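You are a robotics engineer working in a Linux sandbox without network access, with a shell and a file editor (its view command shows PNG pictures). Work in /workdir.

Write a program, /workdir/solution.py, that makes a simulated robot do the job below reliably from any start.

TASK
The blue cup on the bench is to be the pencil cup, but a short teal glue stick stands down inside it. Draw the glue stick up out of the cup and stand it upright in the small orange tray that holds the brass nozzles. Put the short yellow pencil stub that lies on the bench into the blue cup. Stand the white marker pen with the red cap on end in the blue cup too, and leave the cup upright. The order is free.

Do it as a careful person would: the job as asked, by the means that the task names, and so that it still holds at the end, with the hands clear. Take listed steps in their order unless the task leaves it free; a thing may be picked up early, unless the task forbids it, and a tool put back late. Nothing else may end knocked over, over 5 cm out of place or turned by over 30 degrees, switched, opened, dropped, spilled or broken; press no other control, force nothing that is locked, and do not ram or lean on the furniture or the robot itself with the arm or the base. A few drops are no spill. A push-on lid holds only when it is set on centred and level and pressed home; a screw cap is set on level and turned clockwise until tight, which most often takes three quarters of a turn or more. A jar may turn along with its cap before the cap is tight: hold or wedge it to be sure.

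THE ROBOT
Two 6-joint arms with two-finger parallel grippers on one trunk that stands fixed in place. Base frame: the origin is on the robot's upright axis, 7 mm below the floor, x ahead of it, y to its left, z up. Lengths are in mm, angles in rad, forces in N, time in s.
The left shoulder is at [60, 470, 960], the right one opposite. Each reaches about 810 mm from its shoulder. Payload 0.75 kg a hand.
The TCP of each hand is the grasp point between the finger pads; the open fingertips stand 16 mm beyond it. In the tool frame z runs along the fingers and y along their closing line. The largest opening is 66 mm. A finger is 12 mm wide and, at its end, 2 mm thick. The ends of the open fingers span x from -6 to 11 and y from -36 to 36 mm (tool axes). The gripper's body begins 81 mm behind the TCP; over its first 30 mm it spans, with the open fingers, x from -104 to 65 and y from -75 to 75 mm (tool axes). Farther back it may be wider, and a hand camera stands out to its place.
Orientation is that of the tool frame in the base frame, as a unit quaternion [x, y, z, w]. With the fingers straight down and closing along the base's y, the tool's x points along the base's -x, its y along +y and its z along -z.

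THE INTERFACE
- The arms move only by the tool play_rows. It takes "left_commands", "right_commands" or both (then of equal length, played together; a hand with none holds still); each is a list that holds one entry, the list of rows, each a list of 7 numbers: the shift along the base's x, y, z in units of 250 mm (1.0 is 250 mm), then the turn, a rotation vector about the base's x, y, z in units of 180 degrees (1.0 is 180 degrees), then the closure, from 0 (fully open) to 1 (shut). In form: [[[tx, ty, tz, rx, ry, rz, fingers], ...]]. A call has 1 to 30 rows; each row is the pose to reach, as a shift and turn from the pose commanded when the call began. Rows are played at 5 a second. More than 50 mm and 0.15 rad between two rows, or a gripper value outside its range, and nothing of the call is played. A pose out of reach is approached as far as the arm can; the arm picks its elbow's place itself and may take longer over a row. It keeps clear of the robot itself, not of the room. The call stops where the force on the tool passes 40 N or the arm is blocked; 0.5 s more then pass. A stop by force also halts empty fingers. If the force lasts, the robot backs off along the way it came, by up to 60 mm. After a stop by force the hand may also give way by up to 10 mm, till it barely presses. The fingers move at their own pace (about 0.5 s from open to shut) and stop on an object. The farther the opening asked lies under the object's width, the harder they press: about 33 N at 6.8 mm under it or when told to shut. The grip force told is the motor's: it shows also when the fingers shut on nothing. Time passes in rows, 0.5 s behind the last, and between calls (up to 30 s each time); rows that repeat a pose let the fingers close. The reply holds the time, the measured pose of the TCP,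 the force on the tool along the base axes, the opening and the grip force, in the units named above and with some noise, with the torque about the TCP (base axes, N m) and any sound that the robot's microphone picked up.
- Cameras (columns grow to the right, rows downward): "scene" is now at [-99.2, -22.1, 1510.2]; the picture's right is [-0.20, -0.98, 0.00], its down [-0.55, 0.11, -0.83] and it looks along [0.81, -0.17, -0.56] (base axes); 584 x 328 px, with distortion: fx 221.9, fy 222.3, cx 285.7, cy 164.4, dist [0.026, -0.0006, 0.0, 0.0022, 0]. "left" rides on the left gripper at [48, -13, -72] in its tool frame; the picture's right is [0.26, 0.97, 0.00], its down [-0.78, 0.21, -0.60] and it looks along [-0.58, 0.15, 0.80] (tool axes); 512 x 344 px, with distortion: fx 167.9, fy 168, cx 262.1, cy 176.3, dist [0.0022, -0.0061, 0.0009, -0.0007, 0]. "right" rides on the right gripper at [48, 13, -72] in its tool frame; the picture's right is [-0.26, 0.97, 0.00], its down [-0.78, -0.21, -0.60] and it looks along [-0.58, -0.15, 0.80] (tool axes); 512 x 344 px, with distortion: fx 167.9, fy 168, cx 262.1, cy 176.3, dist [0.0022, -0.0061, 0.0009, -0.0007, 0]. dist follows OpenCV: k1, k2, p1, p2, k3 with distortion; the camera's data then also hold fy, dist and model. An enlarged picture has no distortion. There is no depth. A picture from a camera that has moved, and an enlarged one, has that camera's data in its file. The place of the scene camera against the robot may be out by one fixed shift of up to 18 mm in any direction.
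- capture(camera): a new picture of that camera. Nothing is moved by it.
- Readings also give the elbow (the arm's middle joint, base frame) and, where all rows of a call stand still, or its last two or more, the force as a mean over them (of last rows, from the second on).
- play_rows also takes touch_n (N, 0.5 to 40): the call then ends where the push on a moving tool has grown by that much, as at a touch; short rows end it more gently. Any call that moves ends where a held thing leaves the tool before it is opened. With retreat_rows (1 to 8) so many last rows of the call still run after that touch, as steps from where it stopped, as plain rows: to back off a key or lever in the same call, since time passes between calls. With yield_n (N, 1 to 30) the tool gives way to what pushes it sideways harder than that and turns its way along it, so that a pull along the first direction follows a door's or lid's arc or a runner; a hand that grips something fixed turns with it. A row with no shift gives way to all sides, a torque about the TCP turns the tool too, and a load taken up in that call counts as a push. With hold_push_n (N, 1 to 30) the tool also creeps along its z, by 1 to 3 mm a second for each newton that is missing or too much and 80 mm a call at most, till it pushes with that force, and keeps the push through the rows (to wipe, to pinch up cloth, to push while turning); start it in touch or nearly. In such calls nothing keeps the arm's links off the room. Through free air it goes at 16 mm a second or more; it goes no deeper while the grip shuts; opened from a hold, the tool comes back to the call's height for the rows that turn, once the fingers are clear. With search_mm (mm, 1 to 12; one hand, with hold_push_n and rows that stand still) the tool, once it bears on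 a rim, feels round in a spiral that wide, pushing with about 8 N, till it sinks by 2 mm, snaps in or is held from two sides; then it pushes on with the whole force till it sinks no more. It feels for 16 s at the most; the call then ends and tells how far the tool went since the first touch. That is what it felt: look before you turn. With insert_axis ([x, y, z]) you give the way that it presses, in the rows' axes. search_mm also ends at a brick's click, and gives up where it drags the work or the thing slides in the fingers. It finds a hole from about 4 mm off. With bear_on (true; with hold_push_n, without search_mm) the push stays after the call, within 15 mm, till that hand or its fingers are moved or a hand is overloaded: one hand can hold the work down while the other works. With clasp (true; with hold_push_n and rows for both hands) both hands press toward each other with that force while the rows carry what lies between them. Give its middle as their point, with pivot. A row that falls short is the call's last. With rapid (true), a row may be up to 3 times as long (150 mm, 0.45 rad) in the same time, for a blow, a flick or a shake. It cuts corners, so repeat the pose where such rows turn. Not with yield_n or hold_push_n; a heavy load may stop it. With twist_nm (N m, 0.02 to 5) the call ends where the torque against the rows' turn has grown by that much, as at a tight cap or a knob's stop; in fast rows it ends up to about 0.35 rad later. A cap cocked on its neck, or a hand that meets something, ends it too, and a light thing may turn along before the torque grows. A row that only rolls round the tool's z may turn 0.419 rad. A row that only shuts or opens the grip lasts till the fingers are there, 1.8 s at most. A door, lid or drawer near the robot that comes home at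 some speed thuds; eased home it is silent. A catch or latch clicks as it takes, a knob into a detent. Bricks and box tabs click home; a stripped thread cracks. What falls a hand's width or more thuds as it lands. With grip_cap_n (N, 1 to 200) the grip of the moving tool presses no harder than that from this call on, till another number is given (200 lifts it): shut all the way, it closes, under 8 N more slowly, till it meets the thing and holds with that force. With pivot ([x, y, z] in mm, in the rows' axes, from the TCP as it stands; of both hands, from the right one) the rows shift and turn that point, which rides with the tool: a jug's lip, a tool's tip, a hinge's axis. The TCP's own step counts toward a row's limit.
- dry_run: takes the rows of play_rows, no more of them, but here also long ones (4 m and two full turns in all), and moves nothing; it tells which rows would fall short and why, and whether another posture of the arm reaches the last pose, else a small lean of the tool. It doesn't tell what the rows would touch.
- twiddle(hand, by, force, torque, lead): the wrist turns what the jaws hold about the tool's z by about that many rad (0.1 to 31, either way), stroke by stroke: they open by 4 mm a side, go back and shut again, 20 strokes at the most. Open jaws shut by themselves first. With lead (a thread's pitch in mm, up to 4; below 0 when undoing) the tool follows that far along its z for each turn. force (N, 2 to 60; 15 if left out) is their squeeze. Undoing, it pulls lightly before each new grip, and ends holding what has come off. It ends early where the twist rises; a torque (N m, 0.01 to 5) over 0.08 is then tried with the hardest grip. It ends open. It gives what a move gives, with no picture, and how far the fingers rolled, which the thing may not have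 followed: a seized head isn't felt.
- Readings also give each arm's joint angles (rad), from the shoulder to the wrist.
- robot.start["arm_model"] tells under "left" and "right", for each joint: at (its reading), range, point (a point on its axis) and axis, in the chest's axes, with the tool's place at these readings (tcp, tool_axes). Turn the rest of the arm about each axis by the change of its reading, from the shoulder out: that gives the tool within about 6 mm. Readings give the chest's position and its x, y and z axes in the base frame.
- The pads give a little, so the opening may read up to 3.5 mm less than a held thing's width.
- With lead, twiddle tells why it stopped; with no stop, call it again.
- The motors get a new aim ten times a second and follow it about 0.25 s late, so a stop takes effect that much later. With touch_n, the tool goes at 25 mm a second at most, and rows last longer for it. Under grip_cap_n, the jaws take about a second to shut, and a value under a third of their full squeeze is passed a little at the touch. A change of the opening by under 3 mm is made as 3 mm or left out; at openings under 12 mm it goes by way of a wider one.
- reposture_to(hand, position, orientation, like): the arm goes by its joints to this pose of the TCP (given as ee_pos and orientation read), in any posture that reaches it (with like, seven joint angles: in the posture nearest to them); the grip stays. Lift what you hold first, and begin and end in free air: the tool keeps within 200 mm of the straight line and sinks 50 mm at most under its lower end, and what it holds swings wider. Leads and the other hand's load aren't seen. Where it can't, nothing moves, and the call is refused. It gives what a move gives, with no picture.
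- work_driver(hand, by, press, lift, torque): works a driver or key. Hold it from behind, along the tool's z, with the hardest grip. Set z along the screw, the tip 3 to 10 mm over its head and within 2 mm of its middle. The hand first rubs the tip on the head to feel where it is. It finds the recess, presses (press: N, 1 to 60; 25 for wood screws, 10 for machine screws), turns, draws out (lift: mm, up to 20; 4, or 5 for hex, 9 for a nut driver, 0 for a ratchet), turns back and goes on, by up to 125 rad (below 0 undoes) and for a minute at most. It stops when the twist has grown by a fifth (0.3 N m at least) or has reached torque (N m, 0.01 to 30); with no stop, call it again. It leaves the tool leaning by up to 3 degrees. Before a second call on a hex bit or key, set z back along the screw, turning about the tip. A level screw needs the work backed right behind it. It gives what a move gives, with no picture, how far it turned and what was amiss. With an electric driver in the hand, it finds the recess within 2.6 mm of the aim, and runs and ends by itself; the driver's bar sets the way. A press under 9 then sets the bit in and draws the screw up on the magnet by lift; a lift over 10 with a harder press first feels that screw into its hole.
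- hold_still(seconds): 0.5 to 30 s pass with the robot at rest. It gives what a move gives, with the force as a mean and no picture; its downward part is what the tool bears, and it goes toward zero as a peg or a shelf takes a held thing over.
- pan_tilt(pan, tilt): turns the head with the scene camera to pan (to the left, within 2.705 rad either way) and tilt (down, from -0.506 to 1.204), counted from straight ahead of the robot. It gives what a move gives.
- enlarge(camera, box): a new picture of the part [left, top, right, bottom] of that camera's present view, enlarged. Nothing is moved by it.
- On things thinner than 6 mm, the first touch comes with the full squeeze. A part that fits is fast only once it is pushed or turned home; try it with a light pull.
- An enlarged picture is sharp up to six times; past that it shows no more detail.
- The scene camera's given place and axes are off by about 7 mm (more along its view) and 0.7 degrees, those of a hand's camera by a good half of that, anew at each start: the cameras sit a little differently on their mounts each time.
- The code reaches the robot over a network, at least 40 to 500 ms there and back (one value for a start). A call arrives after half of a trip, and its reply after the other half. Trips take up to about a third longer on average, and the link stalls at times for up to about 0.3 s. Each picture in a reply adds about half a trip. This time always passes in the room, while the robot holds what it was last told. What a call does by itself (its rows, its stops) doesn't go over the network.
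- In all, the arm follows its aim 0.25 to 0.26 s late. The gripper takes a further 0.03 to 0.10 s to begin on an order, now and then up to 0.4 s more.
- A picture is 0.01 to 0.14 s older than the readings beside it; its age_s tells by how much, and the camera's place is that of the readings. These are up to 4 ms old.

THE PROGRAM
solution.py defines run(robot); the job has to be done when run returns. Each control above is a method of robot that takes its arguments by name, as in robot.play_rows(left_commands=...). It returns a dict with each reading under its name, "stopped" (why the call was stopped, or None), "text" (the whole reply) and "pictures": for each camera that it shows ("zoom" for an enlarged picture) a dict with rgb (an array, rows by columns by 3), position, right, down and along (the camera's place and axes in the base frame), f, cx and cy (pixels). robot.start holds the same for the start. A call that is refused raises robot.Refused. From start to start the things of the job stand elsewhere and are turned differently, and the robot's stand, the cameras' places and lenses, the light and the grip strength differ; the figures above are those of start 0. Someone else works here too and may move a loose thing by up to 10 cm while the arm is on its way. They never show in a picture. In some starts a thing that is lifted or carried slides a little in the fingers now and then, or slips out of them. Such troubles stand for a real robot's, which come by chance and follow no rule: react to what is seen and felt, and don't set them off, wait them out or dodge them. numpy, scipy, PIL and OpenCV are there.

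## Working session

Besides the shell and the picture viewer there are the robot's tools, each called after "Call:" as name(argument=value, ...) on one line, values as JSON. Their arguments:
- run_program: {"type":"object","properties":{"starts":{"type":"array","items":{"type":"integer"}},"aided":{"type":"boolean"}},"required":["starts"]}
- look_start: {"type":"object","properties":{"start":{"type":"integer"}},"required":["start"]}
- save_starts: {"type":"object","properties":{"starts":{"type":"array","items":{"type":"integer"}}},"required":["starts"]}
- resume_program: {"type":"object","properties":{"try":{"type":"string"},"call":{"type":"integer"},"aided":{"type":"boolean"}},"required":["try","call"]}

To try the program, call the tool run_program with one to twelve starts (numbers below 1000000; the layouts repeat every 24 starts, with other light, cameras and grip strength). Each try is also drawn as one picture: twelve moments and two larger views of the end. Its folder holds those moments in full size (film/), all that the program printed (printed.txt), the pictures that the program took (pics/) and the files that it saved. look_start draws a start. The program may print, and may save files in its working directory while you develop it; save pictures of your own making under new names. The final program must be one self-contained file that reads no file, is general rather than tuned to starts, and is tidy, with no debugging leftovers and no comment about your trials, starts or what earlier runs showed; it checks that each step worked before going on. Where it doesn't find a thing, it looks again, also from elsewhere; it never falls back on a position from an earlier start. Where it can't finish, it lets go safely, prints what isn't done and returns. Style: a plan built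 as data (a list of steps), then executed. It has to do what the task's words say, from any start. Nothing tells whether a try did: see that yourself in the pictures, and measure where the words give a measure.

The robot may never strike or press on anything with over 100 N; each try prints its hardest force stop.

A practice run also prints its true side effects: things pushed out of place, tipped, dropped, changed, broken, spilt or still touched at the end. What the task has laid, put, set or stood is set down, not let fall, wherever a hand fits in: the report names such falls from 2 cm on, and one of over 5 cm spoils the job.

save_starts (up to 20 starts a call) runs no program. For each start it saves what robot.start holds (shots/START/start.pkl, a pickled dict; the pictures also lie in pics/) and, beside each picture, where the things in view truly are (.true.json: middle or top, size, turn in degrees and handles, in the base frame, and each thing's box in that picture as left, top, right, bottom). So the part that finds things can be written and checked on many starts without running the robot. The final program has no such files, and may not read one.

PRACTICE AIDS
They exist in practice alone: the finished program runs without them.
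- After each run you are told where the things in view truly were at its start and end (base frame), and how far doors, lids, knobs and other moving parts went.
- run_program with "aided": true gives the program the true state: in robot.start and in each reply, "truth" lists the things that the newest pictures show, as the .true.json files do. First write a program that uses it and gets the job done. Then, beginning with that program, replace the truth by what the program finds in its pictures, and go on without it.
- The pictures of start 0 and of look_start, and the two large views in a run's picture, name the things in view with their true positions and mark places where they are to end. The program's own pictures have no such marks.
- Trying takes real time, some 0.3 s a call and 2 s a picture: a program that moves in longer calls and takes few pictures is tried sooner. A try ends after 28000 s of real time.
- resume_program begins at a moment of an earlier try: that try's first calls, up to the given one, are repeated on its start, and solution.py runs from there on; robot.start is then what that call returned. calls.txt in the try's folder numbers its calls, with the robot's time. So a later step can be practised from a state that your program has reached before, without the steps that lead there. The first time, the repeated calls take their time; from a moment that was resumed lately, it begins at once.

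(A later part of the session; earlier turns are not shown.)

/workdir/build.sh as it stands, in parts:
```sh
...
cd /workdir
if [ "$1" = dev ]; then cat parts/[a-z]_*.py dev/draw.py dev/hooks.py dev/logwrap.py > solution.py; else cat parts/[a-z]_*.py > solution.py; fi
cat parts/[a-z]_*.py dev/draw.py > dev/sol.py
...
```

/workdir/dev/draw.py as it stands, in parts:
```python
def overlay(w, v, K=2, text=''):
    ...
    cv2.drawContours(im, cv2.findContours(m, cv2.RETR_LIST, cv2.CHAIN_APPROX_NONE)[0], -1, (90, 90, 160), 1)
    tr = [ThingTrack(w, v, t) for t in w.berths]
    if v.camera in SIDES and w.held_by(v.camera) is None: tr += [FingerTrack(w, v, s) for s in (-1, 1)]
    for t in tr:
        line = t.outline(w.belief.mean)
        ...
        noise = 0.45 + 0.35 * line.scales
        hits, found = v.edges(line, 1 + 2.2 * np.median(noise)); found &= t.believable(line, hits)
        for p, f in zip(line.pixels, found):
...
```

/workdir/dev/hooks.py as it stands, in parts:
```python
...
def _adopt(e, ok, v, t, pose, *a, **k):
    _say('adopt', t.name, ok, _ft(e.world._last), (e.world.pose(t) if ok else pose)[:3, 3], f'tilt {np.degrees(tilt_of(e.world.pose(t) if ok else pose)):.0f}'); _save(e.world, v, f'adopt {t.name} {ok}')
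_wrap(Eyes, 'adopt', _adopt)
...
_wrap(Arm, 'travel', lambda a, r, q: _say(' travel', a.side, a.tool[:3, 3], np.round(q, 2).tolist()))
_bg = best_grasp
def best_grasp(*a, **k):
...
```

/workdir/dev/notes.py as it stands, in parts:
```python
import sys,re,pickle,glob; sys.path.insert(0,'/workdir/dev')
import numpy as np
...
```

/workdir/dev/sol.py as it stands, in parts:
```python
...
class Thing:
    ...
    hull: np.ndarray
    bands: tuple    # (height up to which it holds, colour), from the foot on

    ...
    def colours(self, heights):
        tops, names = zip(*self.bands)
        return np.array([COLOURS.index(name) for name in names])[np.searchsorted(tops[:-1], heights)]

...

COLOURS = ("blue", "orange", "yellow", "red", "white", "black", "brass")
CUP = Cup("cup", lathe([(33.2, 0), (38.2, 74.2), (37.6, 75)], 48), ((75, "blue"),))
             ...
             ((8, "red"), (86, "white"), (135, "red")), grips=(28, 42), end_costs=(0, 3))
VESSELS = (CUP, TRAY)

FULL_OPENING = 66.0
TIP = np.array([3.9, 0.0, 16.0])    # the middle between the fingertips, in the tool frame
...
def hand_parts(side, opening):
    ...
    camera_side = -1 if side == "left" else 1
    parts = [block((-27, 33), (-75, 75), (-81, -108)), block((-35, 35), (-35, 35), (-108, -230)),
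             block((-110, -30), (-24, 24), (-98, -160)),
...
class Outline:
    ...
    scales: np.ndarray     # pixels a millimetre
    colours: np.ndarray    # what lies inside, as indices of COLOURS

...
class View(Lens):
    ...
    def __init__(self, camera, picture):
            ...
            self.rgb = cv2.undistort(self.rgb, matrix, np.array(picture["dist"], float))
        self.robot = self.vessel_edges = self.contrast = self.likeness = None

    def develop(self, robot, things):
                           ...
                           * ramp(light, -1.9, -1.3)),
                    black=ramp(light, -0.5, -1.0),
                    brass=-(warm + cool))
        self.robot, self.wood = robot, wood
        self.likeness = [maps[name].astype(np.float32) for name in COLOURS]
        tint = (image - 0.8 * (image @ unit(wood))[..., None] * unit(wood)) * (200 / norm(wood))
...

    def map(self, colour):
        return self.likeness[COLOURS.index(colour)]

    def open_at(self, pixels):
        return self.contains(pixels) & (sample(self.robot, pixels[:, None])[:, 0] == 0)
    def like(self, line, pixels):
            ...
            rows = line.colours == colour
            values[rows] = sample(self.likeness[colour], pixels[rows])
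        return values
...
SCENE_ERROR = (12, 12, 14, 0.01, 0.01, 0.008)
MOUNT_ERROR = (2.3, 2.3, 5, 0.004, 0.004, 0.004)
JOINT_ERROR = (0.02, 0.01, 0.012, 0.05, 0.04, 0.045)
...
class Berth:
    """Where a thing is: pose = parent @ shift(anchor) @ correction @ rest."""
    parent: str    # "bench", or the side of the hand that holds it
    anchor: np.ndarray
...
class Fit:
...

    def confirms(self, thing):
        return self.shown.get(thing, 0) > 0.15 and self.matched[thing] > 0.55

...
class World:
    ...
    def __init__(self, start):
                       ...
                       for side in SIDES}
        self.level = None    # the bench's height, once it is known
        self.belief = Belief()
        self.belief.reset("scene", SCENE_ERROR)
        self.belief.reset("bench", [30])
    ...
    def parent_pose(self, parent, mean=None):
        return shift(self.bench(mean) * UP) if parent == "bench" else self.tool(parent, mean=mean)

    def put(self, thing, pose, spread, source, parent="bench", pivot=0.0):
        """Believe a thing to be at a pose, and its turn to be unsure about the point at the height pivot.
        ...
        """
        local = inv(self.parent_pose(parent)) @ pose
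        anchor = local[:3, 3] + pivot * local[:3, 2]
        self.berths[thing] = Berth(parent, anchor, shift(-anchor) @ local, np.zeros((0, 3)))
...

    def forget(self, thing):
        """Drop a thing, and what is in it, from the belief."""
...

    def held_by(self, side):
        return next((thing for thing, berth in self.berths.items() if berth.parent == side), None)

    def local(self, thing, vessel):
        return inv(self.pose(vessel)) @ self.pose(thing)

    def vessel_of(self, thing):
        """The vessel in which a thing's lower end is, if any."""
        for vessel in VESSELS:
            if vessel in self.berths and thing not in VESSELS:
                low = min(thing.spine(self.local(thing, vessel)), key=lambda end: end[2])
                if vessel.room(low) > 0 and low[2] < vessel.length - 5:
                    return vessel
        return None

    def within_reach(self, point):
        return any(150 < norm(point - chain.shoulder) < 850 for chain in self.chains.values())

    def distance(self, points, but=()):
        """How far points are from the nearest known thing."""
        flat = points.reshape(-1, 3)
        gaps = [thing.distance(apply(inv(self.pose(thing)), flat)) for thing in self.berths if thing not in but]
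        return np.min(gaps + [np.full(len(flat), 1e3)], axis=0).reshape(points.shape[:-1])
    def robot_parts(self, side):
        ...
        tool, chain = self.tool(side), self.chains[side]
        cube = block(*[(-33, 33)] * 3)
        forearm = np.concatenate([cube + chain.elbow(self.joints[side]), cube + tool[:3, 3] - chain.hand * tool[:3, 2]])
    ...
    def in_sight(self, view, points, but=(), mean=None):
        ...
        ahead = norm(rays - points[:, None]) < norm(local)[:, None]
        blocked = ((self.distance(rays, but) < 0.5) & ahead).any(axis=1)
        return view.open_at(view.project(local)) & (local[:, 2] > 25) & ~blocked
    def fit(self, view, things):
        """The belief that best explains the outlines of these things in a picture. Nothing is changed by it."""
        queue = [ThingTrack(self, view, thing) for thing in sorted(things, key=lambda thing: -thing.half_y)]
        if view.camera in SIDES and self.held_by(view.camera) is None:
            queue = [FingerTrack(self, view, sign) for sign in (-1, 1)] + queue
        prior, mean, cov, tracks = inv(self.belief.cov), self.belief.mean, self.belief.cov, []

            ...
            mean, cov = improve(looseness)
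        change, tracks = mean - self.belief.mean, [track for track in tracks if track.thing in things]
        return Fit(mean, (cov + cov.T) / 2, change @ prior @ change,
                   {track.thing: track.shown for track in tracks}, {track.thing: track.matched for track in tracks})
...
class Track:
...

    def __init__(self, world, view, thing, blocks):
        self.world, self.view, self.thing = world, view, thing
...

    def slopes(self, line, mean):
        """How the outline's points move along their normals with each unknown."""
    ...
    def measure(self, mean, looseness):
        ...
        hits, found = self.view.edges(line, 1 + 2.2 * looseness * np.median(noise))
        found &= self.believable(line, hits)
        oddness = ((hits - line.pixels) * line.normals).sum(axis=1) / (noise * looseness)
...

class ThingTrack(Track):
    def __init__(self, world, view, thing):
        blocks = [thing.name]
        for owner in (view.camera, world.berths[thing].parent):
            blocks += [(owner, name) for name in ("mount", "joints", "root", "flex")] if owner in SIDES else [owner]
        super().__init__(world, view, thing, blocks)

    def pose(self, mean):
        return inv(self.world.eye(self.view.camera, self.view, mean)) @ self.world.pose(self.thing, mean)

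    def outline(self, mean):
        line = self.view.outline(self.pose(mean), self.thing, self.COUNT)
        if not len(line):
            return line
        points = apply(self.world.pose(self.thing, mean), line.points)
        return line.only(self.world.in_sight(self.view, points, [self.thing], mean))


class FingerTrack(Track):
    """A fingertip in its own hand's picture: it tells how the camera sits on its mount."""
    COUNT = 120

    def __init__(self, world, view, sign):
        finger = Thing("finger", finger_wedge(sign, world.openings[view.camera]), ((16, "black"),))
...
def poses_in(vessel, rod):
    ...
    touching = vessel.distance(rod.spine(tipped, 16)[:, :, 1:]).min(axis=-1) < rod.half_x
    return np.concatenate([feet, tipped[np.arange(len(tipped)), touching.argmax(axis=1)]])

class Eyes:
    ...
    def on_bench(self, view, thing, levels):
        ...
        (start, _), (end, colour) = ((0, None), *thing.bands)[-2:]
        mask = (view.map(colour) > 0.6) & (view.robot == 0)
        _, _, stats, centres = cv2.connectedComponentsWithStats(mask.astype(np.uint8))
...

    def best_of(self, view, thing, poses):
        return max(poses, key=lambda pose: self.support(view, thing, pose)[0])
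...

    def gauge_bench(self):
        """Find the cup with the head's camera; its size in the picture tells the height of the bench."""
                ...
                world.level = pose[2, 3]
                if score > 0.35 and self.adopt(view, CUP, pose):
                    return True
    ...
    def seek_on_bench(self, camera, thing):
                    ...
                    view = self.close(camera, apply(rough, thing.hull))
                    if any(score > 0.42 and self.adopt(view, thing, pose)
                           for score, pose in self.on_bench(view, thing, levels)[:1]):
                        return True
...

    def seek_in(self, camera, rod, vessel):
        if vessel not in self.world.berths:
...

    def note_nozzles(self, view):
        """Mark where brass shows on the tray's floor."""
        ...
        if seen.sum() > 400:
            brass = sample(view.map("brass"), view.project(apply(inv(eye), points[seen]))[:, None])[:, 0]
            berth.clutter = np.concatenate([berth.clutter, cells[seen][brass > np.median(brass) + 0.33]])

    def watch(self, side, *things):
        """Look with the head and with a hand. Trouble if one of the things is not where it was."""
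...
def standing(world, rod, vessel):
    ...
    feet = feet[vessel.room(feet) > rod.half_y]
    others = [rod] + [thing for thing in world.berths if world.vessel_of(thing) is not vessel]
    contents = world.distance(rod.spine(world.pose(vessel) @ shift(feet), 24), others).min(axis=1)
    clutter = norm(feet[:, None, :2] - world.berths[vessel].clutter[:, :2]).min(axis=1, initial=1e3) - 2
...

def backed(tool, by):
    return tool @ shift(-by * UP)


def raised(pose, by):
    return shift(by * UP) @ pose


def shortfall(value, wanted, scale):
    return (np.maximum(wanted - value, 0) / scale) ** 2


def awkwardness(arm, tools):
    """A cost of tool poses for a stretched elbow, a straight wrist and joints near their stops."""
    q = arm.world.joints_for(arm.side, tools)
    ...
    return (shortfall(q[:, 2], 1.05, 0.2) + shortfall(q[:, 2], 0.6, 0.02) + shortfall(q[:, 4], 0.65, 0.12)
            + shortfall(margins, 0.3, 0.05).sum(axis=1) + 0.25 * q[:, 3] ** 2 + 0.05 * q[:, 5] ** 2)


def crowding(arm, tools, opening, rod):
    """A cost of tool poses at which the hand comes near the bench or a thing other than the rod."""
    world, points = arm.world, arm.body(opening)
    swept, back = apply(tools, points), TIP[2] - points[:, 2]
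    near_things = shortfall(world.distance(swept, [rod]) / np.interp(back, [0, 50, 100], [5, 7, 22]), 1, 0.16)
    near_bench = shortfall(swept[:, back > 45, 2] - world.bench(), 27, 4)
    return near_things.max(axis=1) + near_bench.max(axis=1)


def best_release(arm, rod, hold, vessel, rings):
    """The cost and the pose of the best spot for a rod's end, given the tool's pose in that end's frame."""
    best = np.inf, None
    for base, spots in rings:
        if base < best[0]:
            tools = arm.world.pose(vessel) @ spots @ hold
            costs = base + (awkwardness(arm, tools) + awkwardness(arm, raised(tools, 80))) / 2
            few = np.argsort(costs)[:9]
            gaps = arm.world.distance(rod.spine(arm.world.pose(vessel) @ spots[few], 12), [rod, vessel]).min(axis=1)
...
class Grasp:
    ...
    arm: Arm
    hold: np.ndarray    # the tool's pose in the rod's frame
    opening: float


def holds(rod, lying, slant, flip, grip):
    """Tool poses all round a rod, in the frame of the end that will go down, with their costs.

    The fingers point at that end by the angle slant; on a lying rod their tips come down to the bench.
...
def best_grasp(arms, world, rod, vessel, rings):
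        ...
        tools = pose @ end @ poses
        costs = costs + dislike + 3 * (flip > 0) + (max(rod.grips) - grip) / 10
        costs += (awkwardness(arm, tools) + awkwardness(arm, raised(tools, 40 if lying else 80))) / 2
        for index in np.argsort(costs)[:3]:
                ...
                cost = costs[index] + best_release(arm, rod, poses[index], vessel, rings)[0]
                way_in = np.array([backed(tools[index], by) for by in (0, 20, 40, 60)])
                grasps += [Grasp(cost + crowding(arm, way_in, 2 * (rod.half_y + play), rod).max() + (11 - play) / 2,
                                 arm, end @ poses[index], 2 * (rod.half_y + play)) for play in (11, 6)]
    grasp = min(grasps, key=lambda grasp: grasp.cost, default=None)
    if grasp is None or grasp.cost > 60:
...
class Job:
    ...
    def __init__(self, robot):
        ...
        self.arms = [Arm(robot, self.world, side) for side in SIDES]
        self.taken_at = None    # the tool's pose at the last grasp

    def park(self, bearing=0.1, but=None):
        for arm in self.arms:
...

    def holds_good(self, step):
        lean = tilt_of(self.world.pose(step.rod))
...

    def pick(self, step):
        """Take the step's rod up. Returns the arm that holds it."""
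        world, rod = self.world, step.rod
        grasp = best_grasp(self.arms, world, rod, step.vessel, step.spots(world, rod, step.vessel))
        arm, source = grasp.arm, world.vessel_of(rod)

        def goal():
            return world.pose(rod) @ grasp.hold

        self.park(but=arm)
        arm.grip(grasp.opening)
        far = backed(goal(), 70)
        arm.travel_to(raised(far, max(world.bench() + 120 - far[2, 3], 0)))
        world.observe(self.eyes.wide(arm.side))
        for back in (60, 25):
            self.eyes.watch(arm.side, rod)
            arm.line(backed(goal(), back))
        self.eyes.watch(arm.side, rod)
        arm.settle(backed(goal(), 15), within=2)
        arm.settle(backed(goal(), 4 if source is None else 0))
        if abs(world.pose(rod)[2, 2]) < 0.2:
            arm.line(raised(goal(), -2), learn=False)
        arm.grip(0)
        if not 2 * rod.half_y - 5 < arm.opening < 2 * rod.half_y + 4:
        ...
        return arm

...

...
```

View /tmp/a.png

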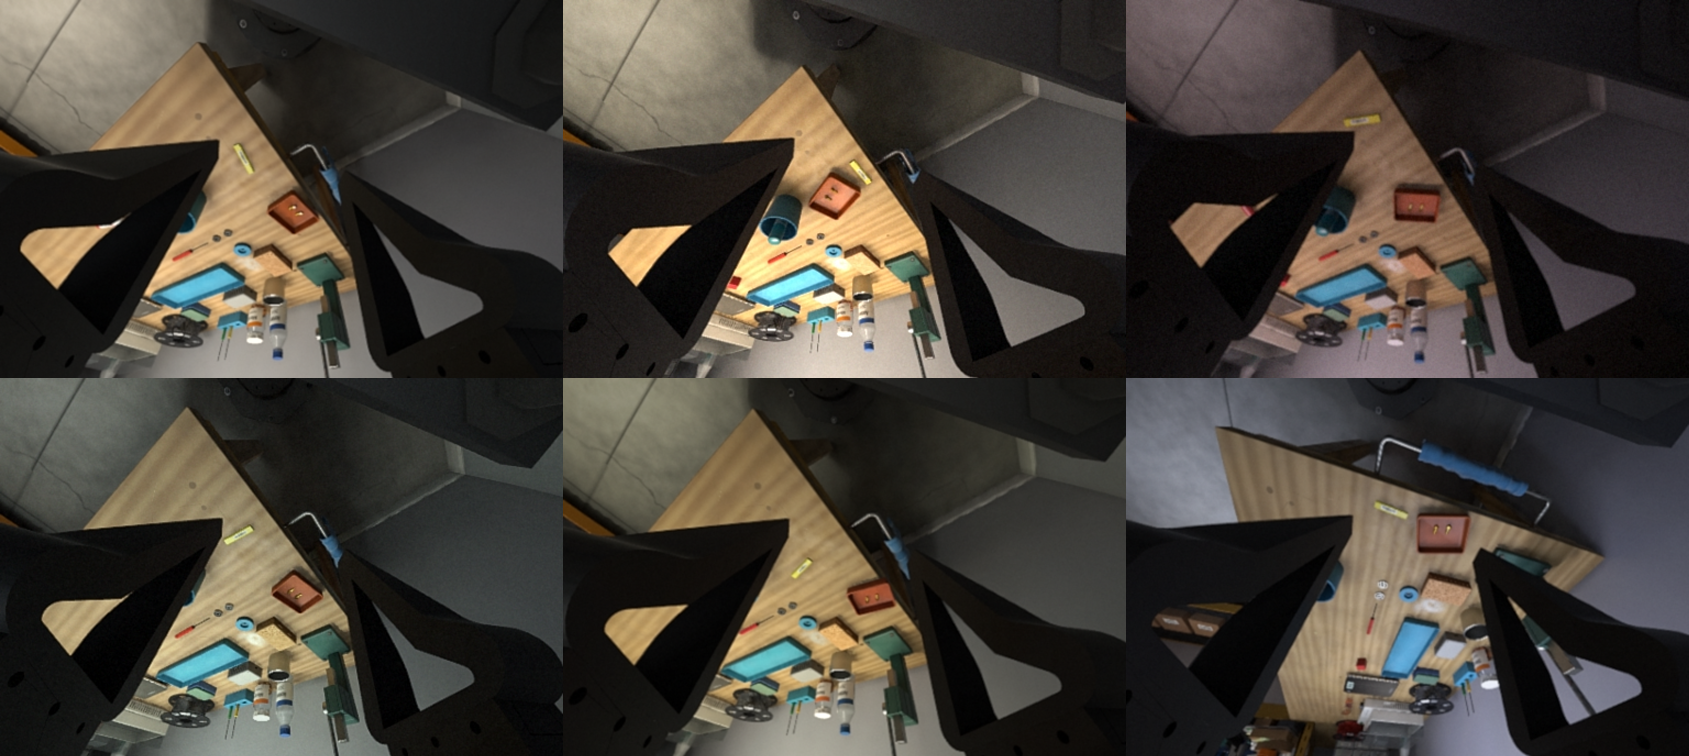

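```bash
cd /workdir; cp -r parts /tmp/parts_012; cat > /tmp/e.py <<'E'
import sys; sys.path.insert(0,'/workdir/dev')
from ed import *
# ---- things / vision
sub('b','"white", "black", "brass")','"white", "green", "brass")')
sub('c','''black=ramp(light, -0.5, -1.0),''','''green=ramp(warm, -0.15, -0.3) * ramp(cool, 0.45, 0.3) * ramp(light, 0.2, -0.05),''')
# ---- world
sub('d','MOUNT_ERROR = (2.3, 2.3, 5, 0.004, 0.004, 0.004)','MOUNT_ERROR = (0.7, 0.7, 1.2, 0.004, 0.004, 0.004)    # what is left once the fingers have been seen')
sub('d','''        self.level = None    # the bench's height, once it is known
''','''        self.level = None    # the bench's height, once it is known
        self.press = None    # the middle of the tall green press, once it is known
''')
span('d','    def forget(self','    def held_by','''    def contents(self, vessel):
        return [thing for thing, berth in self.berths.items() if berth.parent is vessel]

    def forget(self, thing):
        """Drop a thing, and what is in it, from the belief."""
        for other in (*self.contents(thing), thing):
            self.berths.pop(other, None)

    def doubt(self):
        """Give up some certainty about the arms and the head, so that a wrong belief can mend."""
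        self.belief.loosen("scene", 0.15 * np.array(SCENE_ERROR))
        self.belief.loosen("bench", [2])
        for side in SIDES:
            self.belief.loosen((side, "joints"), 0.5 * np.array(JOINT_ERROR), keep=0.87)

    def pose(self, thing, mean=None):
        berth = self.berths[thing]
        correction = twist(self.belief.of(thing.name, mean))
        return self.parent_pose(berth.parent, mean) @ shift(berth.anchor) @ correction @ berth.rest

''')
span('d','    def local(self','    def within_reach','''    def vessel_of(self, thing):
        parent = self.berths[thing].parent
        return parent if parent in VESSELS else None

    def ground_under(self, thing, pose):
        """The vessel in which a thing's lower end is at a pose, or else the bench."""
        for vessel in VESSELS:
            if vessel in self.berths and thing not in VESSELS:
                low = min(thing.spine(inv(self.pose(vessel)) @ pose), key=lambda end: end[2])
                if vessel.room(low) > 0 and low[2] < vessel.length - 5:
                    return vessel
        return "bench"

''')
sub('d','''    parent: str    # "bench", or the side of the hand that holds it''','''    parent: object    # "bench", a vessel, or the side of the hand that holds it''')
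sub('d','''        return shift(self.bench(mean) * UP) if parent == "bench" else self.tool(parent, mean=mean)
''','''        if parent in VESSELS:
            return self.pose(parent, mean)
        return self.tool(parent, mean=mean) if parent in SIDES else shift(self.bench(mean) * UP)
''')
sub('d','source, parent="bench", pivot=0.0):','source, side=None, pivot=0.0):')
sub('d','''        """
        local = inv(self.parent_pose(parent)) @ pose''','''        """
        parent = side or self.ground_under(thing, pose)
        local = inv(self.parent_pose(parent)) @ pose''')
sub('d','block(*[(-33, 33)] * 3)','block(*[(-24, 24)] * 3)')
sub('d','''        queue = [ThingTrack(self, view, thing) for thing in sorted(things, key=lambda thing: -thing.half_y)]
        if view.camera in SIDES and self.held_by(view.camera) is None:
            queue = [FingerTrack(self, view, sign) for sign in (-1, 1)] + queue
''','''        queue = [Track(self, view, thing) for thing in sorted(things, key=lambda thing: -thing.half_y)]
''')
sub('d','''        change, tracks = mean - self.belief.mean, [track for track in tracks if track.thing in things]
''','''        change = mean - self.belief.mean
''')
span('d','    def __init__(self, world, view, thing, blocks)','    def slopes(','''    def __init__(self, world, view, thing):
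        self.world, self.view, self.thing = world, view, thing
        blocks = [thing.name, (world.vessel_of(thing) or thing).name, "bench", "scene"]
        blocks += [(side, name) for side in SIDES if side in (view.camera, world.berths[thing].parent)
                   for name in ("mount", "joints", "root", "flex")]
        self.slot = np.unique(np.concatenate([world.belief.slots[name] for name in blocks]))
        self.rates, self.slide = None, np.zeros(2)
        self.shown = self.matched = 0.0

    def pose(self, mean):
        """The thing's pose in the camera's frame."""
        return inv(self.world.eye(self.view.camera, self.view, mean)) @ self.world.pose(self.thing, mean)

    def outline(self, mean):
        """The part of its outline that should show."""
        line = self.view.outline(self.pose(mean), self.thing, self.COUNT)
        if not len(line):
            return line
        points = apply(self.world.pose(self.thing, mean), line.points)
        return line.only(self.world.in_sight(self.view, points, [self.thing], mean))

''')
sub('d','found &= self.believable(line, hits)','found &= self.view.open_at(hits)')
span('d','\n\nclass ThingTrack',None,'')
sub('d','''    def distance(self, points, but=()):''','''    def distance(self, points, but=(), mean=None):''')
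sub('d','''apply(inv(self.pose(thing)), flat)) for thing in self.berths if thing not in but]''','''apply(inv(self.pose(thing, mean)), flat)) for thing in self.berths if thing not in but]''')
sub('d','self.distance(rays, but) < 0.5','self.distance(rays, but, mean) < 0.5')
sub('b','block((-35, 35), (-35, 35), (-108, -230))','block((-32, 32), (-32, 32), (-108, -225))')
# ---- arm
sub('e','''        """Take the joints along a path of readings. The friction alone can stop a call, so it is taken up again."""
''','''        """Take the joints along a path of readings. The friction alone can stop a call, so it is taken up again."""
        low, high = np.maximum(self.chain.range[:, 0] + 0.06, self.LEAST_BEND), self.chain.range[:, 1] - 0.06
        if np.abs(path - np.clip(path, low, high)).max() > 0.5:
            raise Trouble(f"the way is out of the {self.side} arm's reach")
        path = np.clip(path, low, high)
''')
sub('e','''    CLOSE_ENOUGH = np.array([1.0, 1.2, 2.0, 4.0, 4.0, 8.0]) / 1000
''','''    CLOSE_ENOUGH = np.array([1.0, 1.2, 2.0, 4.0, 4.0, 8.0]) / 1000
    LEAST_BEND = np.array([-np.pi, -np.pi, 0.42, -np.pi, 0.2, -np.pi])    # so that elbow and wrist can't flip over
''')
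sub('e','''        path = np.unwrap(np.vstack([self.joints, path]), axis=0)[1:]
        self.follow(np.clip(path, *self.chain.range.T), learn)
''','''        self.follow(np.unwrap(np.vstack([self.joints, path]), axis=0)[1:], learn)
''')
sub('e','''    def grip(self''','''    def touch_down(self, pose):
        """Lower the tool through a pose until something bears it, then take the push off."""
        for depth in (3, 6, 9, 12):
            self.line(raised(pose, -depth), pace=3, learn=False)
            if self.tool[2, 3] > pose[2, 3] - depth + 3.5:
                break
        self.line(raised(self.tool, -1), learn=False)

    def grip(self''')
sub('e','''    def travel(self, goal):''','''    def gap_to_press(self, joints):
        """How far the forearm and the hand are from the press, for many joint readings."""
        if self.world.press is None:
            return np.full(len(joints), 1e3)
        hand = apply(self.chain.forward(joints), np.outer([0, -100, -self.chain.hand], UP))
        fore = hand[:, 2:] + np.array([[0.25], [0.5]]) * (self.chain.elbow(joints)[:, None] - hand[:, 2:])
        spans = norm((np.concatenate([hand, fore], axis=1) - self.world.press)[..., :2])
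        return (spans - [30, 80, 45, 30, 30]).min(axis=1) - PRESS_RADIUS

    def swing(self, goal):
        """A path of the joints to a goal. The waist turns early or late where that gives the press more room."""
        shares = np.linspace(0, 1, 25)[:, None]
        paths = [self.joints + (goal - self.joints) * np.c_[waist, np.tile(shares, 5)]
                 for waist in (shares, shares ** 3, 1 - (1 - shares) ** 3)]
        return min(paths, key=lambda path: shortfall(self.gap_to_press(path), 50, 1).sum())

    def travel(self, goal):''')
sub('e','path = np.linspace(self.joints, goal, 25)','path = self.swing(goal)')
sub('b','VESSELS = (CUP, TRAY)\n','VESSELS = (CUP, TRAY)\nPRESS_RADIUS = 50.0\n')
# ---- geometry helpers move
span('g','def backed(','def awkwardness','')
sub('a','def tilt_of(','''def backed(tool, by):
    return tool @ shift(-by * UP)


def raised(pose, by):
    return shift(by * UP) @ pose


def shortfall(value, wanted, scale):
    return (np.maximum(wanted - value, 0) / scale) ** 2


def tilt_of(''')
# ---- grasp
sub('g','''for a stretched elbow, a straight wrist and joints near their stops."""''','''for a stretched elbow, a straight wrist, joints near their stops and the press."""''')
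sub('g','''0.25 * q[:, 3] ** 2 + 0.05 * q[:, 5] ** 2)
''','''0.25 * q[:, 3] ** 2 + 0.05 * q[:, 5] ** 2
            + shortfall(arm.gap_to_press(q), 45, 8))


def eased(arm, tool, pivot, freedom):
    """A tool pose, tilted about a point by up to freedom where that is easier for the arm."""
    tilts = disc(1, 0.125)
    tools = shift(pivot) @ frame(turn(freedom * tilts)) @ shift(-pivot) @ tool
    return tools[np.argmin(awkwardness(arm, tools) + 4 * norm(tilts))]


def lookout(arm, tool, thing):
    """An easy pose near a tool pose from which the hand's camera has a thing in view."""
    world = arm.world
    sways, tilts = (np.array(part) for part in zip(*product(disc(1, 1 / 3), repeat=2)))
    tools = frame(turn(0.45 * tilts) @ tool[:3, :3], tool[:3, 3] + 75 * sways)
    middle = apply(inv(tools @ world.mounts[arm.side]), thing.spine(world.pose(thing), 3)[1:2])[:, 0]
    off_centre = shortfall(unit(middle)[:, 2], np.cos(0.6), 0.03)
    return tools[np.argmin(awkwardness(arm, tools) + off_centre + 2 * norm(sways) + 3 * norm(tilts))]
''')
sub('g','(awkwardness(arm, tools) + awkwardness(arm, raised(tools, 80))) / 2','(awkwardness(arm, tools) + awkwardness(arm, raised(tools, 30))) / 2')
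sub('g','raised(tools, 40 if lying else 80))) / 2','raised(tools, 25 if lying else 70))) / 2')
sub('g','+ (max(rod.grips) - grip) / 10','+ (max(rod.grips) - grip) / 10 + shortfall(slant, 0.7, 0.2)')
sub('g','''    others = [rod] + [thing for thing in world.berths if world.vessel_of(thing) is not vessel]
''','''    others = [rod] + [thing for thing in world.berths if thing not in world.contents(vessel)]
''')
sub('g','''    hold: np.ndarray    # the tool's pose in the rod's frame
    opening: float
''','''    hold: np.ndarray    # the tool's pose in the rod's frame
    opening: float

    def crowding(self, rod):
        tool = self.arm.world.pose(rod) @ self.hold
        return crowding(self.arm, np.array([backed(tool, by) for by in (0, 20, 40, 60)]), self.opening, rod).max()
''')
span('g','                way_in = np.array','    grasp = min(','''                for play in (11, 6):
                    grasps.append(Grasp(cost + (11 - play) / 2, arm, end @ poses[index], 2 * (rod.half_y + play)))
                    grasps[-1].cost += grasps[-1].crowding(rod)
''')
# ---- eyes
span('f','    def best_of(','    def gauge_bench','''    def best_of(self, views, thing, poses):
        return max(poses, key=lambda pose: sum(self.support(view, thing, pose)[0] for view in views))

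    def adopt(self, views, thing, pose, spread=RESTING, source=None, side=None, pivot=None):
        """Believe a thing to be near a pose if one of the pictures bears that out well and none speaks against it."""
        world, before = self.world, self.world.snapshot()
        source = source or partial(world.eye, views[0].camera, views[0])
        world.forget(thing)
        world.put(thing, pose, spread, source, side, thing.length / 2 if pivot is None else pivot)
        proven = refuted = False
        for view in views:
            fit = world.fit(view, [thing])
            refuted |= fit.refutes(thing) or fit.strain > 25
            if fit.confirms(thing):
                proven |= thing in VESSELS or fit.matched[thing] > 0.72
                world.accept(fit)
        if refuted or not proven:
            world.restore(before)
        return proven and not refuted

    def gauge_mount(self, side, shots):
        """Find how a hand's camera sits on its mount from the dark fingertips in some (picture, opening) pairs."""
        to_camera, scores = inv(self.world.mounts[side]), 0
        slides = np.array(list(product(*[np.arange(-7, 7.1, 0.5)] * 2, np.arange(-16, 16.1, 1))))
        for (picture, opening), sign in product(shots, (-1, 1)):
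            view = View(side, picture)
            shade = np.sqrt(cv2.GaussianBlur(view.rgb.mean(axis=2, dtype=np.float32), (0, 0), 0.7))
            line = view.outline(to_camera, Thing("finger", finger_wedge(sign, opening)), 120)
            line = line.only(line.points[:, 2] > -12)
            pixels = view.project(apply(to_camera, line.points)[:, None] - slides)
            inner, outer = (sample(shade, pixels + way * line.normals[:, None]) for way in (-1, 1))
            scores = scores + np.sqrt(np.maximum(outer - inner, 0)).mean(axis=0)
        self.world.belief.mean[self.world.belief.slots[side, "mount"][:3]] = slides[np.argmax(scores)]

    def spot_press(self):
        """The widest green patch on the bench is the foot of the press."""
        world, view = self.world, self.wide("scene")
        eye = world.eye("scene", view)
        known = view.cover([apply(inv(eye) @ world.pose(thing), thing.hull) for thing in world.berths], 2)
        widths = cv2.distanceTransform(((view.map("green") > 0.5) & (known == 0)).astype(np.uint8), cv2.DIST_L2, 5)
        if widths.max() > 4:
            ray = eye[:3, :3] @ view.ray(np.median(np.argwhere(widths > 0.85 * widths.max()), axis=0)[::-1])
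            world.press = eye[:3, 3] + ray * (world.bench() + 10 - eye[2, 3]) / ray[2]

''')
sub('b','''    bands: tuple    # (height''','''    bands: tuple = ((0, "white"),)    # (height''')
sub('f','self.adopt(view, CUP, pose)','self.adopt([view], CUP, pose)')
sub('f','self.adopt(view, thing, pose)\n','self.adopt([view], thing, pose)\n')
sub('f','''    return np.concatenate([feet, tipped[np.arange(len(tipped)), touching.argmax(axis=1)]])''','''    return feet, tipped[np.arange(len(tipped)), touching.argmax(axis=1)]''')
span('f','    def seek_in(','    def note_nozzles','''    def seek_in(self, views, rod, vessel):
        place = partial(self.world.pose, vessel)
        return any(self.adopt(views, rod, self.best_of(views, rod, place() @ poses), spread, place)
                   for poses, spread in zip(poses_in(vessel, rod), (STANDING, LEANING)))

    def seek_in_vessels(self, camera, rod):
        for vessel in VESSELS:
            if vessel in self.world.berths:
                view = self.close(camera, apply(self.world.pose(vessel), lathe([(50, 0), (50, rod.length)], 8)))
                if self.world.observe(view).confirms(vessel) and self.seek_in([view], rod, vessel):
                    return True
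        return False

    def seek(self, camera, thing):
        """Look for a thing where it should be, then on the bench and in the vessels."""
        world, searches = self.world, [self.seek_on_bench] + [self.seek_in_vessels] * (thing not in VESSELS)
        if world.level is None:
            return self.gauge_bench() and self.seek(camera, thing)
        if thing in world.berths:
            view = self.close_on(camera, thing)
            if world.observe(view).confirms(thing):
                if thing is TRAY:
                    self.note_nozzles(view)
                return True
            if world.vessel_of(thing):
                searches.reverse()
        world.forget(thing)
        return any(search(camera, thing) for search in searches)

    def seek_in_hand(self, views, rod, side):
        """Find a held rod that has slid or turned between the fingers."""
        tool = self.world.tool(side)
        slips = [twist(np.array([x, 0, z, 0, angle, 0])) for x, z, angle in
                 product(np.arange(-15, 16, 5), np.arange(-15, 16, 5), np.arange(-0.7, 0.71, 0.1))]
        pose = self.best_of(views, rod, tool @ slips @ inv(tool) @ self.world.pose(rod))
        return self.adopt(views, rod, pose, GRIPPED, partial(self.world.tool, side), side, (inv(pose) @ tool)[2, 3])

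''')
span('f','    def watch(',None,'''    def watch(self, side, *things, arrived=False):
        """Look with the head and with a hand. Trouble if one of the things is not where it was.

        What the head can't vouch for after a journey may have been shifted meanwhile.
        """
        world, views = self.world, [self.close_on("scene", *things)]
        overview = world.observe(views[0])
        if arrived:
            target = world.vessel_of(things[0]) or things[0]
            if not overview.confirms(target):
                world.belief.loosen(target.name, RESTING)
        views.insert(0, self.wide(side) if arrived else self.close_on(side, *things))
        fit = world.observe(views[0])
        for thing in things:
            if fit.confirms(thing) or not fit.refutes(thing) and (overview.confirms(thing) or not (
                    arrived or fit.shows(thing) or overview.refutes(thing))):
                continue
            vessel = world.vessel_of(thing)
            if not (thing is world.held_by(side) and self.seek_in_hand(views, thing, side)
                    or vessel and fit.confirms(vessel) and self.seek_in(views, thing, vessel)):
                raise Trouble(f"the {thing.name} is not where it was")
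        if TRAY in things:
            self.note_nozzles(views[0])
        return views
''')
sub('d','''    def confirms(self, thing):
        return self.shown.get(thing, 0) > 0.15 and''','''    def shows(self, thing):
        return self.shown.get(thing, 0) > 0.15

    def confirms(self, thing):
        return self.shows(thing) and''')
# ---- job
span('h','    def pick(','    def let_go','''    def pick(self, step):
        """Take the step's rod up. Returns the arm that holds it."""
        world, rod = self.world, step.rod
        grasp = best_grasp(self.arms, world, rod, step.vessel, step.spots(world, rod, step.vessel))
        arm, source, berth = grasp.arm, world.vessel_of(rod), world.berths[rod]

        def goal(back=0):
            tool = backed(world.pose(rod) @ grasp.hold, back)
            return eased(arm, tool, tool[:3, 3], max(back - 5, 0) / 150)

        def check(arrived=False):
            self.eyes.watch(arm.side, rod, arrived=arrived)
            if world.berths[rod] is not berth or grasp.crowding(rod) + awkwardness(arm, goal()[None]) > grasp.cost + 15:
                raise Trouble(f"the {rod.name} needs another grasp")

        self.park(but=arm)
        arm.grip(grasp.opening)
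        far = goal(70)
        arm.travel_to(lookout(arm, raised(far, max(world.bench() + 120 - far[2, 3], 0)), rod))
        for back in (60, 25):
            check(arrived=back == 60)
            arm.travel_to(goal(back)) if back == 60 else arm.line(goal(back))
        check()
        arm.settle(goal(15), within=2)
        arm.settle(goal(0 if source else 5))
        if abs(world.pose(rod)[2, 2]) < 0.2:
            arm.touch_down(goal())
        arm.grip(0)
        if not 2 * rod.half_y - 4 < arm.opening < 2 * rod.half_y + 5:
            raise Trouble(f"the fingers didn't close on the {rod.name}")
        world.grasped(rod, arm.side)
        self.taken_at = arm.tool
        height = 25 + (source.length if source else 0)
        arm.line(eased(arm, raised(arm.tool, height), world.pose(rod)[:3, 3] + height * UP, height / 500), pace=8)
        return arm

    def place(self, step, arm):
        """Set the held rod down in the step's vessel, let go and draw back."""
        world, rod, vessel = self.world, step.rod, step.vessel
        end = max(rod.ends(), key=lambda end: norm((inv(arm.tool) @ world.pose(rod) @ end)[:3, 3]))

        def hold():
            return inv(world.pose(rod) @ end) @ arm.tool

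        def goal(height):
            foot = raised(world.pose(vessel) @ spot, height)
            return eased(arm, foot @ hold(), foot[:3, 3], max(height - 15, 0) / 350)

        def choose_spot():
            cost, best = best_release(arm, rod, hold(), vessel, step.spots(world, rod, vessel))
            if cost > 80:
                raise Trouble(f"the hand can't bring the {rod.name} into the {vessel.name}")
            return best

        spot, rim = choose_spot(), vessel.length - vessel.floor
        self.park(but=arm)
        arm.travel_to(lookout(arm, goal(95), vessel))
        views = self.eyes.watch(arm.side, vessel, rod, arrived=True)
        for earlier in self.done:
            if earlier.vessel is vessel and earlier.rod not in world.berths:
                self.eyes.seek_in(views, earlier.rod, vessel)
        spot = choose_spot()
        arm.travel_to(goal(rim + 15))
        self.eyes.watch(arm.side, vessel, rod)
        arm.settle(goal(rim + 8), within=2.5)
        arm.line(goal(12), pace=7)
        self.eyes.watch(arm.side, vessel, rod)
        arm.settle(goal(6))
        arm.touch_down(goal(0))
        if arm.tool[2, 3] > goal(7)[2, 3]:
            raise Trouble(f"the {rod.name} doesn't reach the floor of the {vessel.name}")
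        self.let_go(arm, pivot=end[2, 3], roomy=rod.length > vessel.length)

''')
sub('h','''        for back in (60, 25):
            check(arrived=back == 60)
            arm.travel_to(goal(back)) if back == 60 else arm.line(goal(back))
''','''        check(arrived=True)
        arm.travel_to(goal(60))
        check()
        arm.line(goal(25))
''')
sub('h','''        self.taken_at = None    # the tool's pose at the last grasp
''','''        self.taken_at = None    # the tool's pose at the last grasp
        self.done = set()
''')
sub('h','''            if self.holds_good(step):
''','''            if self.holds_good(step):
                self.done.add(step)
''')
sub('h','''    def recover(self):
''','''    def recover(self):
        self.world.doubt()
''')
sub('h','''        for thing in (*VESSELS, *(step.rod for step in plan)):
            with suppress(Trouble, self.robot.Refused):
                self.find(thing)
''','''        with suppress(Trouble, self.robot.Refused):
            self.survey([step.rod for step in plan])
''')
sub('h','''    def holds_good(''','''    def survey(self, rods):
        """Learn how the hands' cameras sit, and find the press and the things."""
        start = self.robot.start
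        self.park()
        for arm in self.arms:
            shots = [(start["pictures"][arm.side], start[arm.side + "_grip_width"])]
            for opening in (FULL_OPENING, 48, 30):
                arm.grip(opening)
                shots.append((self.robot.capture(camera=arm.side)["pictures"][arm.side], arm.opening))
            self.eyes.gauge_mount(arm.side, shots)
        self.find(CUP)
        self.eyes.spot_press()
        for thing in (TRAY, *rods):
            with suppress(Missing):
                self.find(thing)

    def holds_good(''')
D='/workdir/dev/'
sub(D+'draw.py','ThingTrack','Track'); sub(D+'draw.py','''    if v.camera in SIDES and w.held_by(v.camera) is None: tr += [FingerTrack(w, v, s) for s in (-1, 1)]\n''',''); sub(D+'draw.py','t.believable(line, hits)','v.open_at(hits)')
sub(D+'hooks.py',"_save(e.world, v, f'adopt","_save(e.world, v[0], f'adopt")
sub(D+'hooks.py',"_bg = best_grasp","_wrap(Eyes, 'spot_press', lambda e, r: _say('press', e.world.press))\n_wrap(Eyes, 'gauge_mount', lambda e, r, s, _: _say('mount', s, e.world.belief.of((s, 'mount'))[:3]))\n_bg = best_grasp")
E
python3 /tmp/e.py; ./build.sh dev; cat dev/findtest.py dev/plantest.py
```

```text
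1637 solution.py
import sys,glob,time; sys.path.insert(0,'dev')
from util import *
from tru import *
np.set_printoptions(precision=1,suppress=True,linewidth=200)
IM=[]
for d in sorted(glob.glob('runs/00[67]_start*')):
    L=load(d); w=World(L[0][2])
    for n,kw,r in L:
        if 'left_ee_pos' in r: w.read(r)
    class R: start=L[0][2]
    e=Eyes(R,w); TP,z=true_poses(truth(L))
    P=[p for n,kw,r in L[1:] for p in r['pictures'].values()]
    out=d[-2:]; t0=time.time()
    def rep(c,t,v):
        px=lambda p:v.project(apply(inv(v.told_pose),t.spine(p,3)[1:2]))[0]
        return ' '.join(f"{s:.2f}{'*' if norm(px(p)-px(TP[t]))<v.focal[0]*.05 else ''}" for s,p in c[:2]).ljust(11)
    v=w.view('scene',P[0]); out+=' cup '+rep(e.on_bench(v,CUP,960+np.arange(-330,90,30)),CUP,v)
    v=w.view('scene',P[3]); c=e.on_bench(v,CUP,960+np.arange(-330,90,10)); w.level=c[0][1][2,3]; ok=e.adopt(v,CUP,c[0][1]); out+=f'{c[0][0]:.2f} dz{w.bench()-z:4.0f}'
    poses=w.pose(CUP)@poses_in(CUP,GLUE); sc=np.array([e.support(v,GLUE,p)[0] for p in poses]); off=norm(GLUE.spine(poses)[:,1,:2]-w.pose(CUP)[:2,3])
    ok=e.adopt(v,GLUE,poses[sc.argmax()],STANDING,partial(w.pose,CUP))
    out+=f' glue {sc.max():.2f} up {sc[poses[:,2,2]>.999].max():.2f} wrong {sc[off>9].max():.2f} t{np.degrees(tilt_of(poses[sc.argmax()])):2.0f} {ok and w.local(GLUE,CUP)[:2,3]} {ok and round(w.fit(v,[GLUE]).matched[GLUE],2)}'.ljust(50)
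    for t,k in((TRAY,4),(MARKER,5),(PENCIL,6),(GLUE,3)):
        w.forget(GLUE); out+='|'+t.name[:3]
        for p in (P[2],P[k]):
            v=w.view('scene',p); out+=' '+rep(e.on_bench(v,t,[w.bench()]),t,v)
    if d[-2:] in('35','25','41'): v=w.view('scene',P[6]); IM+=[v.rgb,(v.map('yellow')*255).astype(np.uint8)]
    print(out,f'{time.time()-t0:.0f}s')
sheet(IM,2)
import sys,glob,time; sys.path.insert(0,'dev')
from util import *
from tru import *
np.set_printoptions(precision=2,suppress=True,linewidth=200)
for d in sorted(glob.glob('runs/00[67]_start*')):
    L=load(d); w=World(L[0][2]); arms=[Arm(None,w,s) for s in SIDES]
    TP,z=true_poses(truth(L)); w.level=z
    for t,p in TP.items(): w.put(t,p)
    w.berths[TRAY].clutter=np.array([[sx*13+dx,-8+dy,7.5] for sx in(-1,1) for dx in(-3,0,3) for dy in np.linspace(-7,7,7)])
    out=d[-2:]
    for rod,ves,fn in((GLUE,TRAY,standing),(PENCIL,CUP,leaning),(MARKER,CUP,standing)):
        t0=time.time(); spots=fn(w,rod,ves)
        try: g=best_grasp(arms,w,rod,ves,spots)
        except Trouble as e: out+=' | '+str(e); continue
        up=int(g.hold[2,2]>0); end=rod.ends()[up]; h=inv(end)@g.hold
        c,sp=best_release(g.arm,rod,h,ves,spots); spots=[w.pose(ves)@sp]; i=0
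        q1=w.joints_for(g.arm.side,w.pose(rod)@g.hold); q2=w.joints_for(g.arm.side,spots[i]@h)
        out+=f' | {g.arm.side[0]} {g.cost:4.1f} u{up} f{int(h[2,0]>0)} b{np.degrees(np.arcsin(-h[2,2])):.0f} s{np.degrees(np.arcsin((w.pose(rod)@g.hold)[2,1])):3.0f} e{q1[2]:.2f}/{q2[2]:.2f} p{q1[4]:.1f}/{q2[4]:.1f}'+(f' l{tilt_of(sp):.2f} z{sp[2,3]:.0f}' if rod is PENCIL else '')
        w.put(rod,spots[i]@inv(end))
    print(out,f'{time.time()-t0:.1f}')
```

```bash
cd /workdir; cat > dev/findtest.py <<'E'
import sys,glob,time; sys.path.insert(0,'dev')
from util import *
from tru import *
np.set_printoptions(precision=0,suppress=True,linewidth=200)
acc={}
for d in sorted(glob.glob('runs/00[67]_start*')):
    L=load(d); w=World(L[0][2])
    for n,kw,r in L:
        if 'left_ee_pos' in r: w.read(r)
    P=[p for n,kw,r in L[1:] for p in r['pictures'].values()]
    class R: start=L[0][2]; capture=lambda camera:{'pictures':{'scene':P[0]}}
    e=Eyes(R,w); T=truth(L); TP,z=true_poses(T)
    out=d[-2:]; t0=time.time()
    def rep(key,c,t,v):
        px=lambda p:v.project(apply(inv(v.told_pose),t.spine(p,3)[1:2]))[0]
        ok=[norm(px(p)-px(TP[t]))<v.focal[0]*.05 for s,p in c]
        acc.setdefault(key,[]).append((max([0]+[s for (s,p),o in zip(c,ok) if o]),max([0]+[s for (s,p),o in zip(c,ok) if not o]),int(d[-2:])))
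    v=w.view('scene',P[3]); c=e.on_bench(v,CUP,960+np.arange(-330,90,10)); w.level=c[0][1][2,3]; ok=e.adopt([v],CUP,c[0][1]); out+=f' dz{w.bench()-z:4.0f}'
    e.spot_press(); Rz=turn_z(np.radians(T['printed cup']['yaw'])); out+=f' press {None if w.press is None else (Rz.T@(w.press-w.pose(CUP)[:3,3])+[400,118,0])[:2]}'
    v=w.view('scene',P[3]); ok=e.seek_in([v],GLUE,CUP)
    out+=f' glue {ok and (inv(w.pose(CUP))@w.pose(GLUE))[:2,3]} t{ok and np.degrees(tilt_of(w.pose(GLUE))):.0f} {ok and round(w.fit(v,[GLUE]).matched[GLUE],2)}'
    for t,k in((TRAY,4),(MARKER,5),(PENCIL,6),(GLUE,3)):
        w.forget(GLUE)
        for j in (2,k):
            v=w.view('scene',P[j]); rep((t.name,j),e.on_bench(v,t,[w.bench()]),t,v)
    print(out)
for k,a in acc.items(): print(k,'true',[(round(float(x[0]),2),x[2]) for x in sorted(a)[:2]],'false',[(round(float(x[1]),2),x[2]) for x in sorted(a,key=lambda x:-x[1])[:2]])
E
sed -i "s/for t,p in TP.items(): w.put(t,p)/for t,p in TP.items(): w.put(t,p,RESTING,lambda mean:frame())\n    w.press=apply(TP[CUP],np.array([[-400,-118,0.]]))[0]/; s/w.put(rod,spots\[i\]@inv(end))/w.put(rod,spots[i]@inv(end),RESTING,lambda mean:frame())/; s/ u{up} f{int(h\[2,0\]>0)} b/ u{up}f{int(h[2,0]>0)} b/; s/ p{q1\[4\]:.1f}\/{q2\[4\]:.1f}//" dev/plantest.py; (python3 dev/plantest.py > /tmp/p.txt 2>&1 &) ; python3 dev/findtest.py; cat /tmp/p.txt
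```

```text
Traceback (most recent call last):
  File "/workdir/dev/plantest.py", line 3, in <module>
    from tru import *
  File "/workdir/dev/tru.py", line 2, in <module>
    from sol import *
  File "/workdir/dev/sol.py", line 196, in <module>
    @dataclass(eq=False, repr=False)
     ~~~~~~~~~^^^^^^^^^^^^^^^^^^^^^^
TypeError: non-default argument 'grips' follows default argument 'bands'Traceback (most recent call last):
  File "/workdir/dev/findtest.py", line 3, in <module>
    from tru import *
  File "/workdir/dev/tru.py", line 2, in <module>
    from sol import *
  File "/workdir/dev/sol.py", line 196, in <module>
    @dataclass(eq=False, repr=False)
     ~~~~~~~~~^^^^^^^^^^^^^^^^^^^^^^
    return _process_class(cls, init, repr, eq, order, unsafe_hash,
                          frozen, match_args, kw_only, slots,
                          weakref_slot)
    _init_fn(all_init_fields,
    ~~~~~~~~^^^^^^^^^^^^^^^^^
             std_init_fields,
             ^^^^^^^^^^^^^^^^
    ...<9 lines>...
             slots,
             ^^^^^^
             )
             ^
    raise TypeError(f'non-default argument {f.name!r} '
                    f'follows default argument {seen_default.name!r}')
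TypeError: non-default argument 'grips' follows default argument 'bands'
```

```bash
cd /workdir; cat > /tmp/e.py <<'E'
import sys; sys.path.insert(0,'/workdir/dev')
from ed import *
sub('b','''bands: tuple = ((0, "white"),)    #''','''bands: tuple    #''')
sub('f','Thing("finger", finger_wedge(sign, opening))','Thing("finger", finger_wedge(sign, opening), ((16, "black"),))')
sub('b','''        return np.array([COLOURS.index(name) for name in names])[np.searchsorted(tops[:-1], heights)]''','''        return np.array(names)[np.searchsorted(tops[:-1], heights)]''')
span('b','COLOURS = (','CUP = ','')
sub('c','# what lies inside, as indices of COLOURS','# the name of the colour that lies inside')
sub('c','self.likeness = [maps[name].astype(np.float32) for name in COLOURS]','self.maps = {name: likeness.astype(np.float32) for name, likeness in maps.items()}')
span('c','    def map(self','    def open_at','')
sub('c','self.contrast = self.likeness = None','self.contrast = self.maps = None')
sub('c','self.likeness[colour]','self.maps[colour]')
sub('f','view.map(colour)','view.maps[colour]'); sub('f','view.map("green")','view.maps["green"]'); sub('f','view.map("brass")','view.maps["brass"]')
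E
python3 /tmp/e.py; ./build.sh dev;  (python3 dev/plantest.py > /tmp/p.txt 2>&1 &) ; python3 dev/findtest.py 2>&1 | tail -32; tail -24 /tmp/p.txt
```

```text
1633 solution.py
24 dz   2 press [-8. -5.] glue [ 0. -0.] t0 0.89
25 dz  14 press [-668. 7094.] glue [ 1. -0.] t0 0.86
26 dz   7 press [-10.  -6.] glue [1. 0.] t0 0.92
27 dz  36 press [-25.   4.] glue [-1. -0.] t0 0.77
28 dz  19 press [1011. 3754.] glue [-1.  0.] t0 0.83
29 dz  24 press [-33.   5.] glue [0. 0.] t0 0.94
30 dz   8 press [-15.  -3.] glue [ 1. -0.] t0 0.86
31 dz  -9 press [-13.  -7.] glue [ 0. -0.] t0 0.8
32 dz  12 press [-17.  -2.] glue [0. 0.] t0 0.83
33 dz  -5 press [-8. -8.] glue [ 0. -0.] t0 0.92
34 dz  18 press [4. 5.] glue [-0. -0.] t0 0.78
35 dz  -5 press [-14.  -5.] glue [ 1. -0.] t0 0.89
36 dz  -1 press [-11.  -7.] glue [1. 0.] t0 0.83
37 dz   7 press [-28.  -9.] glue [-0.  0.] t0 0.91
38 dz   0 press [-12.  -1.] glue [-1. -0.] t0 0.94
39 dz  11 press [-15.  -7.] glue [-0.  0.] t0 0.94
40 dz   7 press [-14.   4.] glue [-0. -0.] t0 0.89
41 dz   5 press [1147. 2211.] glue [-0.  0.] t0 0.89
42 dz  21 press [-22.  -2.] glue [ 1. -0.] t0 0.86
43 dz   7 press [-12.  -3.] glue [ 1. -0.] t0 0.92
44 dz   2 press [ -9. -12.] glue [ 0. -1.] t0 0.83
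45 dz   9 press [-12.  -4.] glue [ 1. -0.] t0 0.83
46 dz  16 press [-19.  -4.] glue [-0. -0.] t0 0.83
47 dz   8 press [-2481. 22255.] glue [1. 0.] t0 0.78
('tray', 2) true [(0.73, 47), (0.75, 44)] false [(0.47, 29), (0.4, 37)]
('tray', 4) true [(0.81, 47), (0.83, 39)] false [(0.16, 30), (0.16, 34)]
('marker pen', 2) true [(0.55, 36), (0.58, 26)] false [(0.21, 24), (0.21, 35)]
('marker pen', 5) true [(0.57, 26), (0.63, 34)] false [(0.49, 24), (0.3, 28)]
('pencil stub', 2) true [(0.49, 34), (0.55, 33)] false [(0.3, 35), (0.29, 41)]
('pencil stub', 6) true [(0.62, 37), (0.67, 26)] false [(0.0, 24), (0.0, 25)]
('glue stick', 2) true [(0.0, 44), (0.0, 27)] false [(0.48, 33), (0.47, 24)]
('glue stick', 3) true [(0.0, 29), (0.0, 27)] false [(0.44, 33), (0.42, 25)]
```

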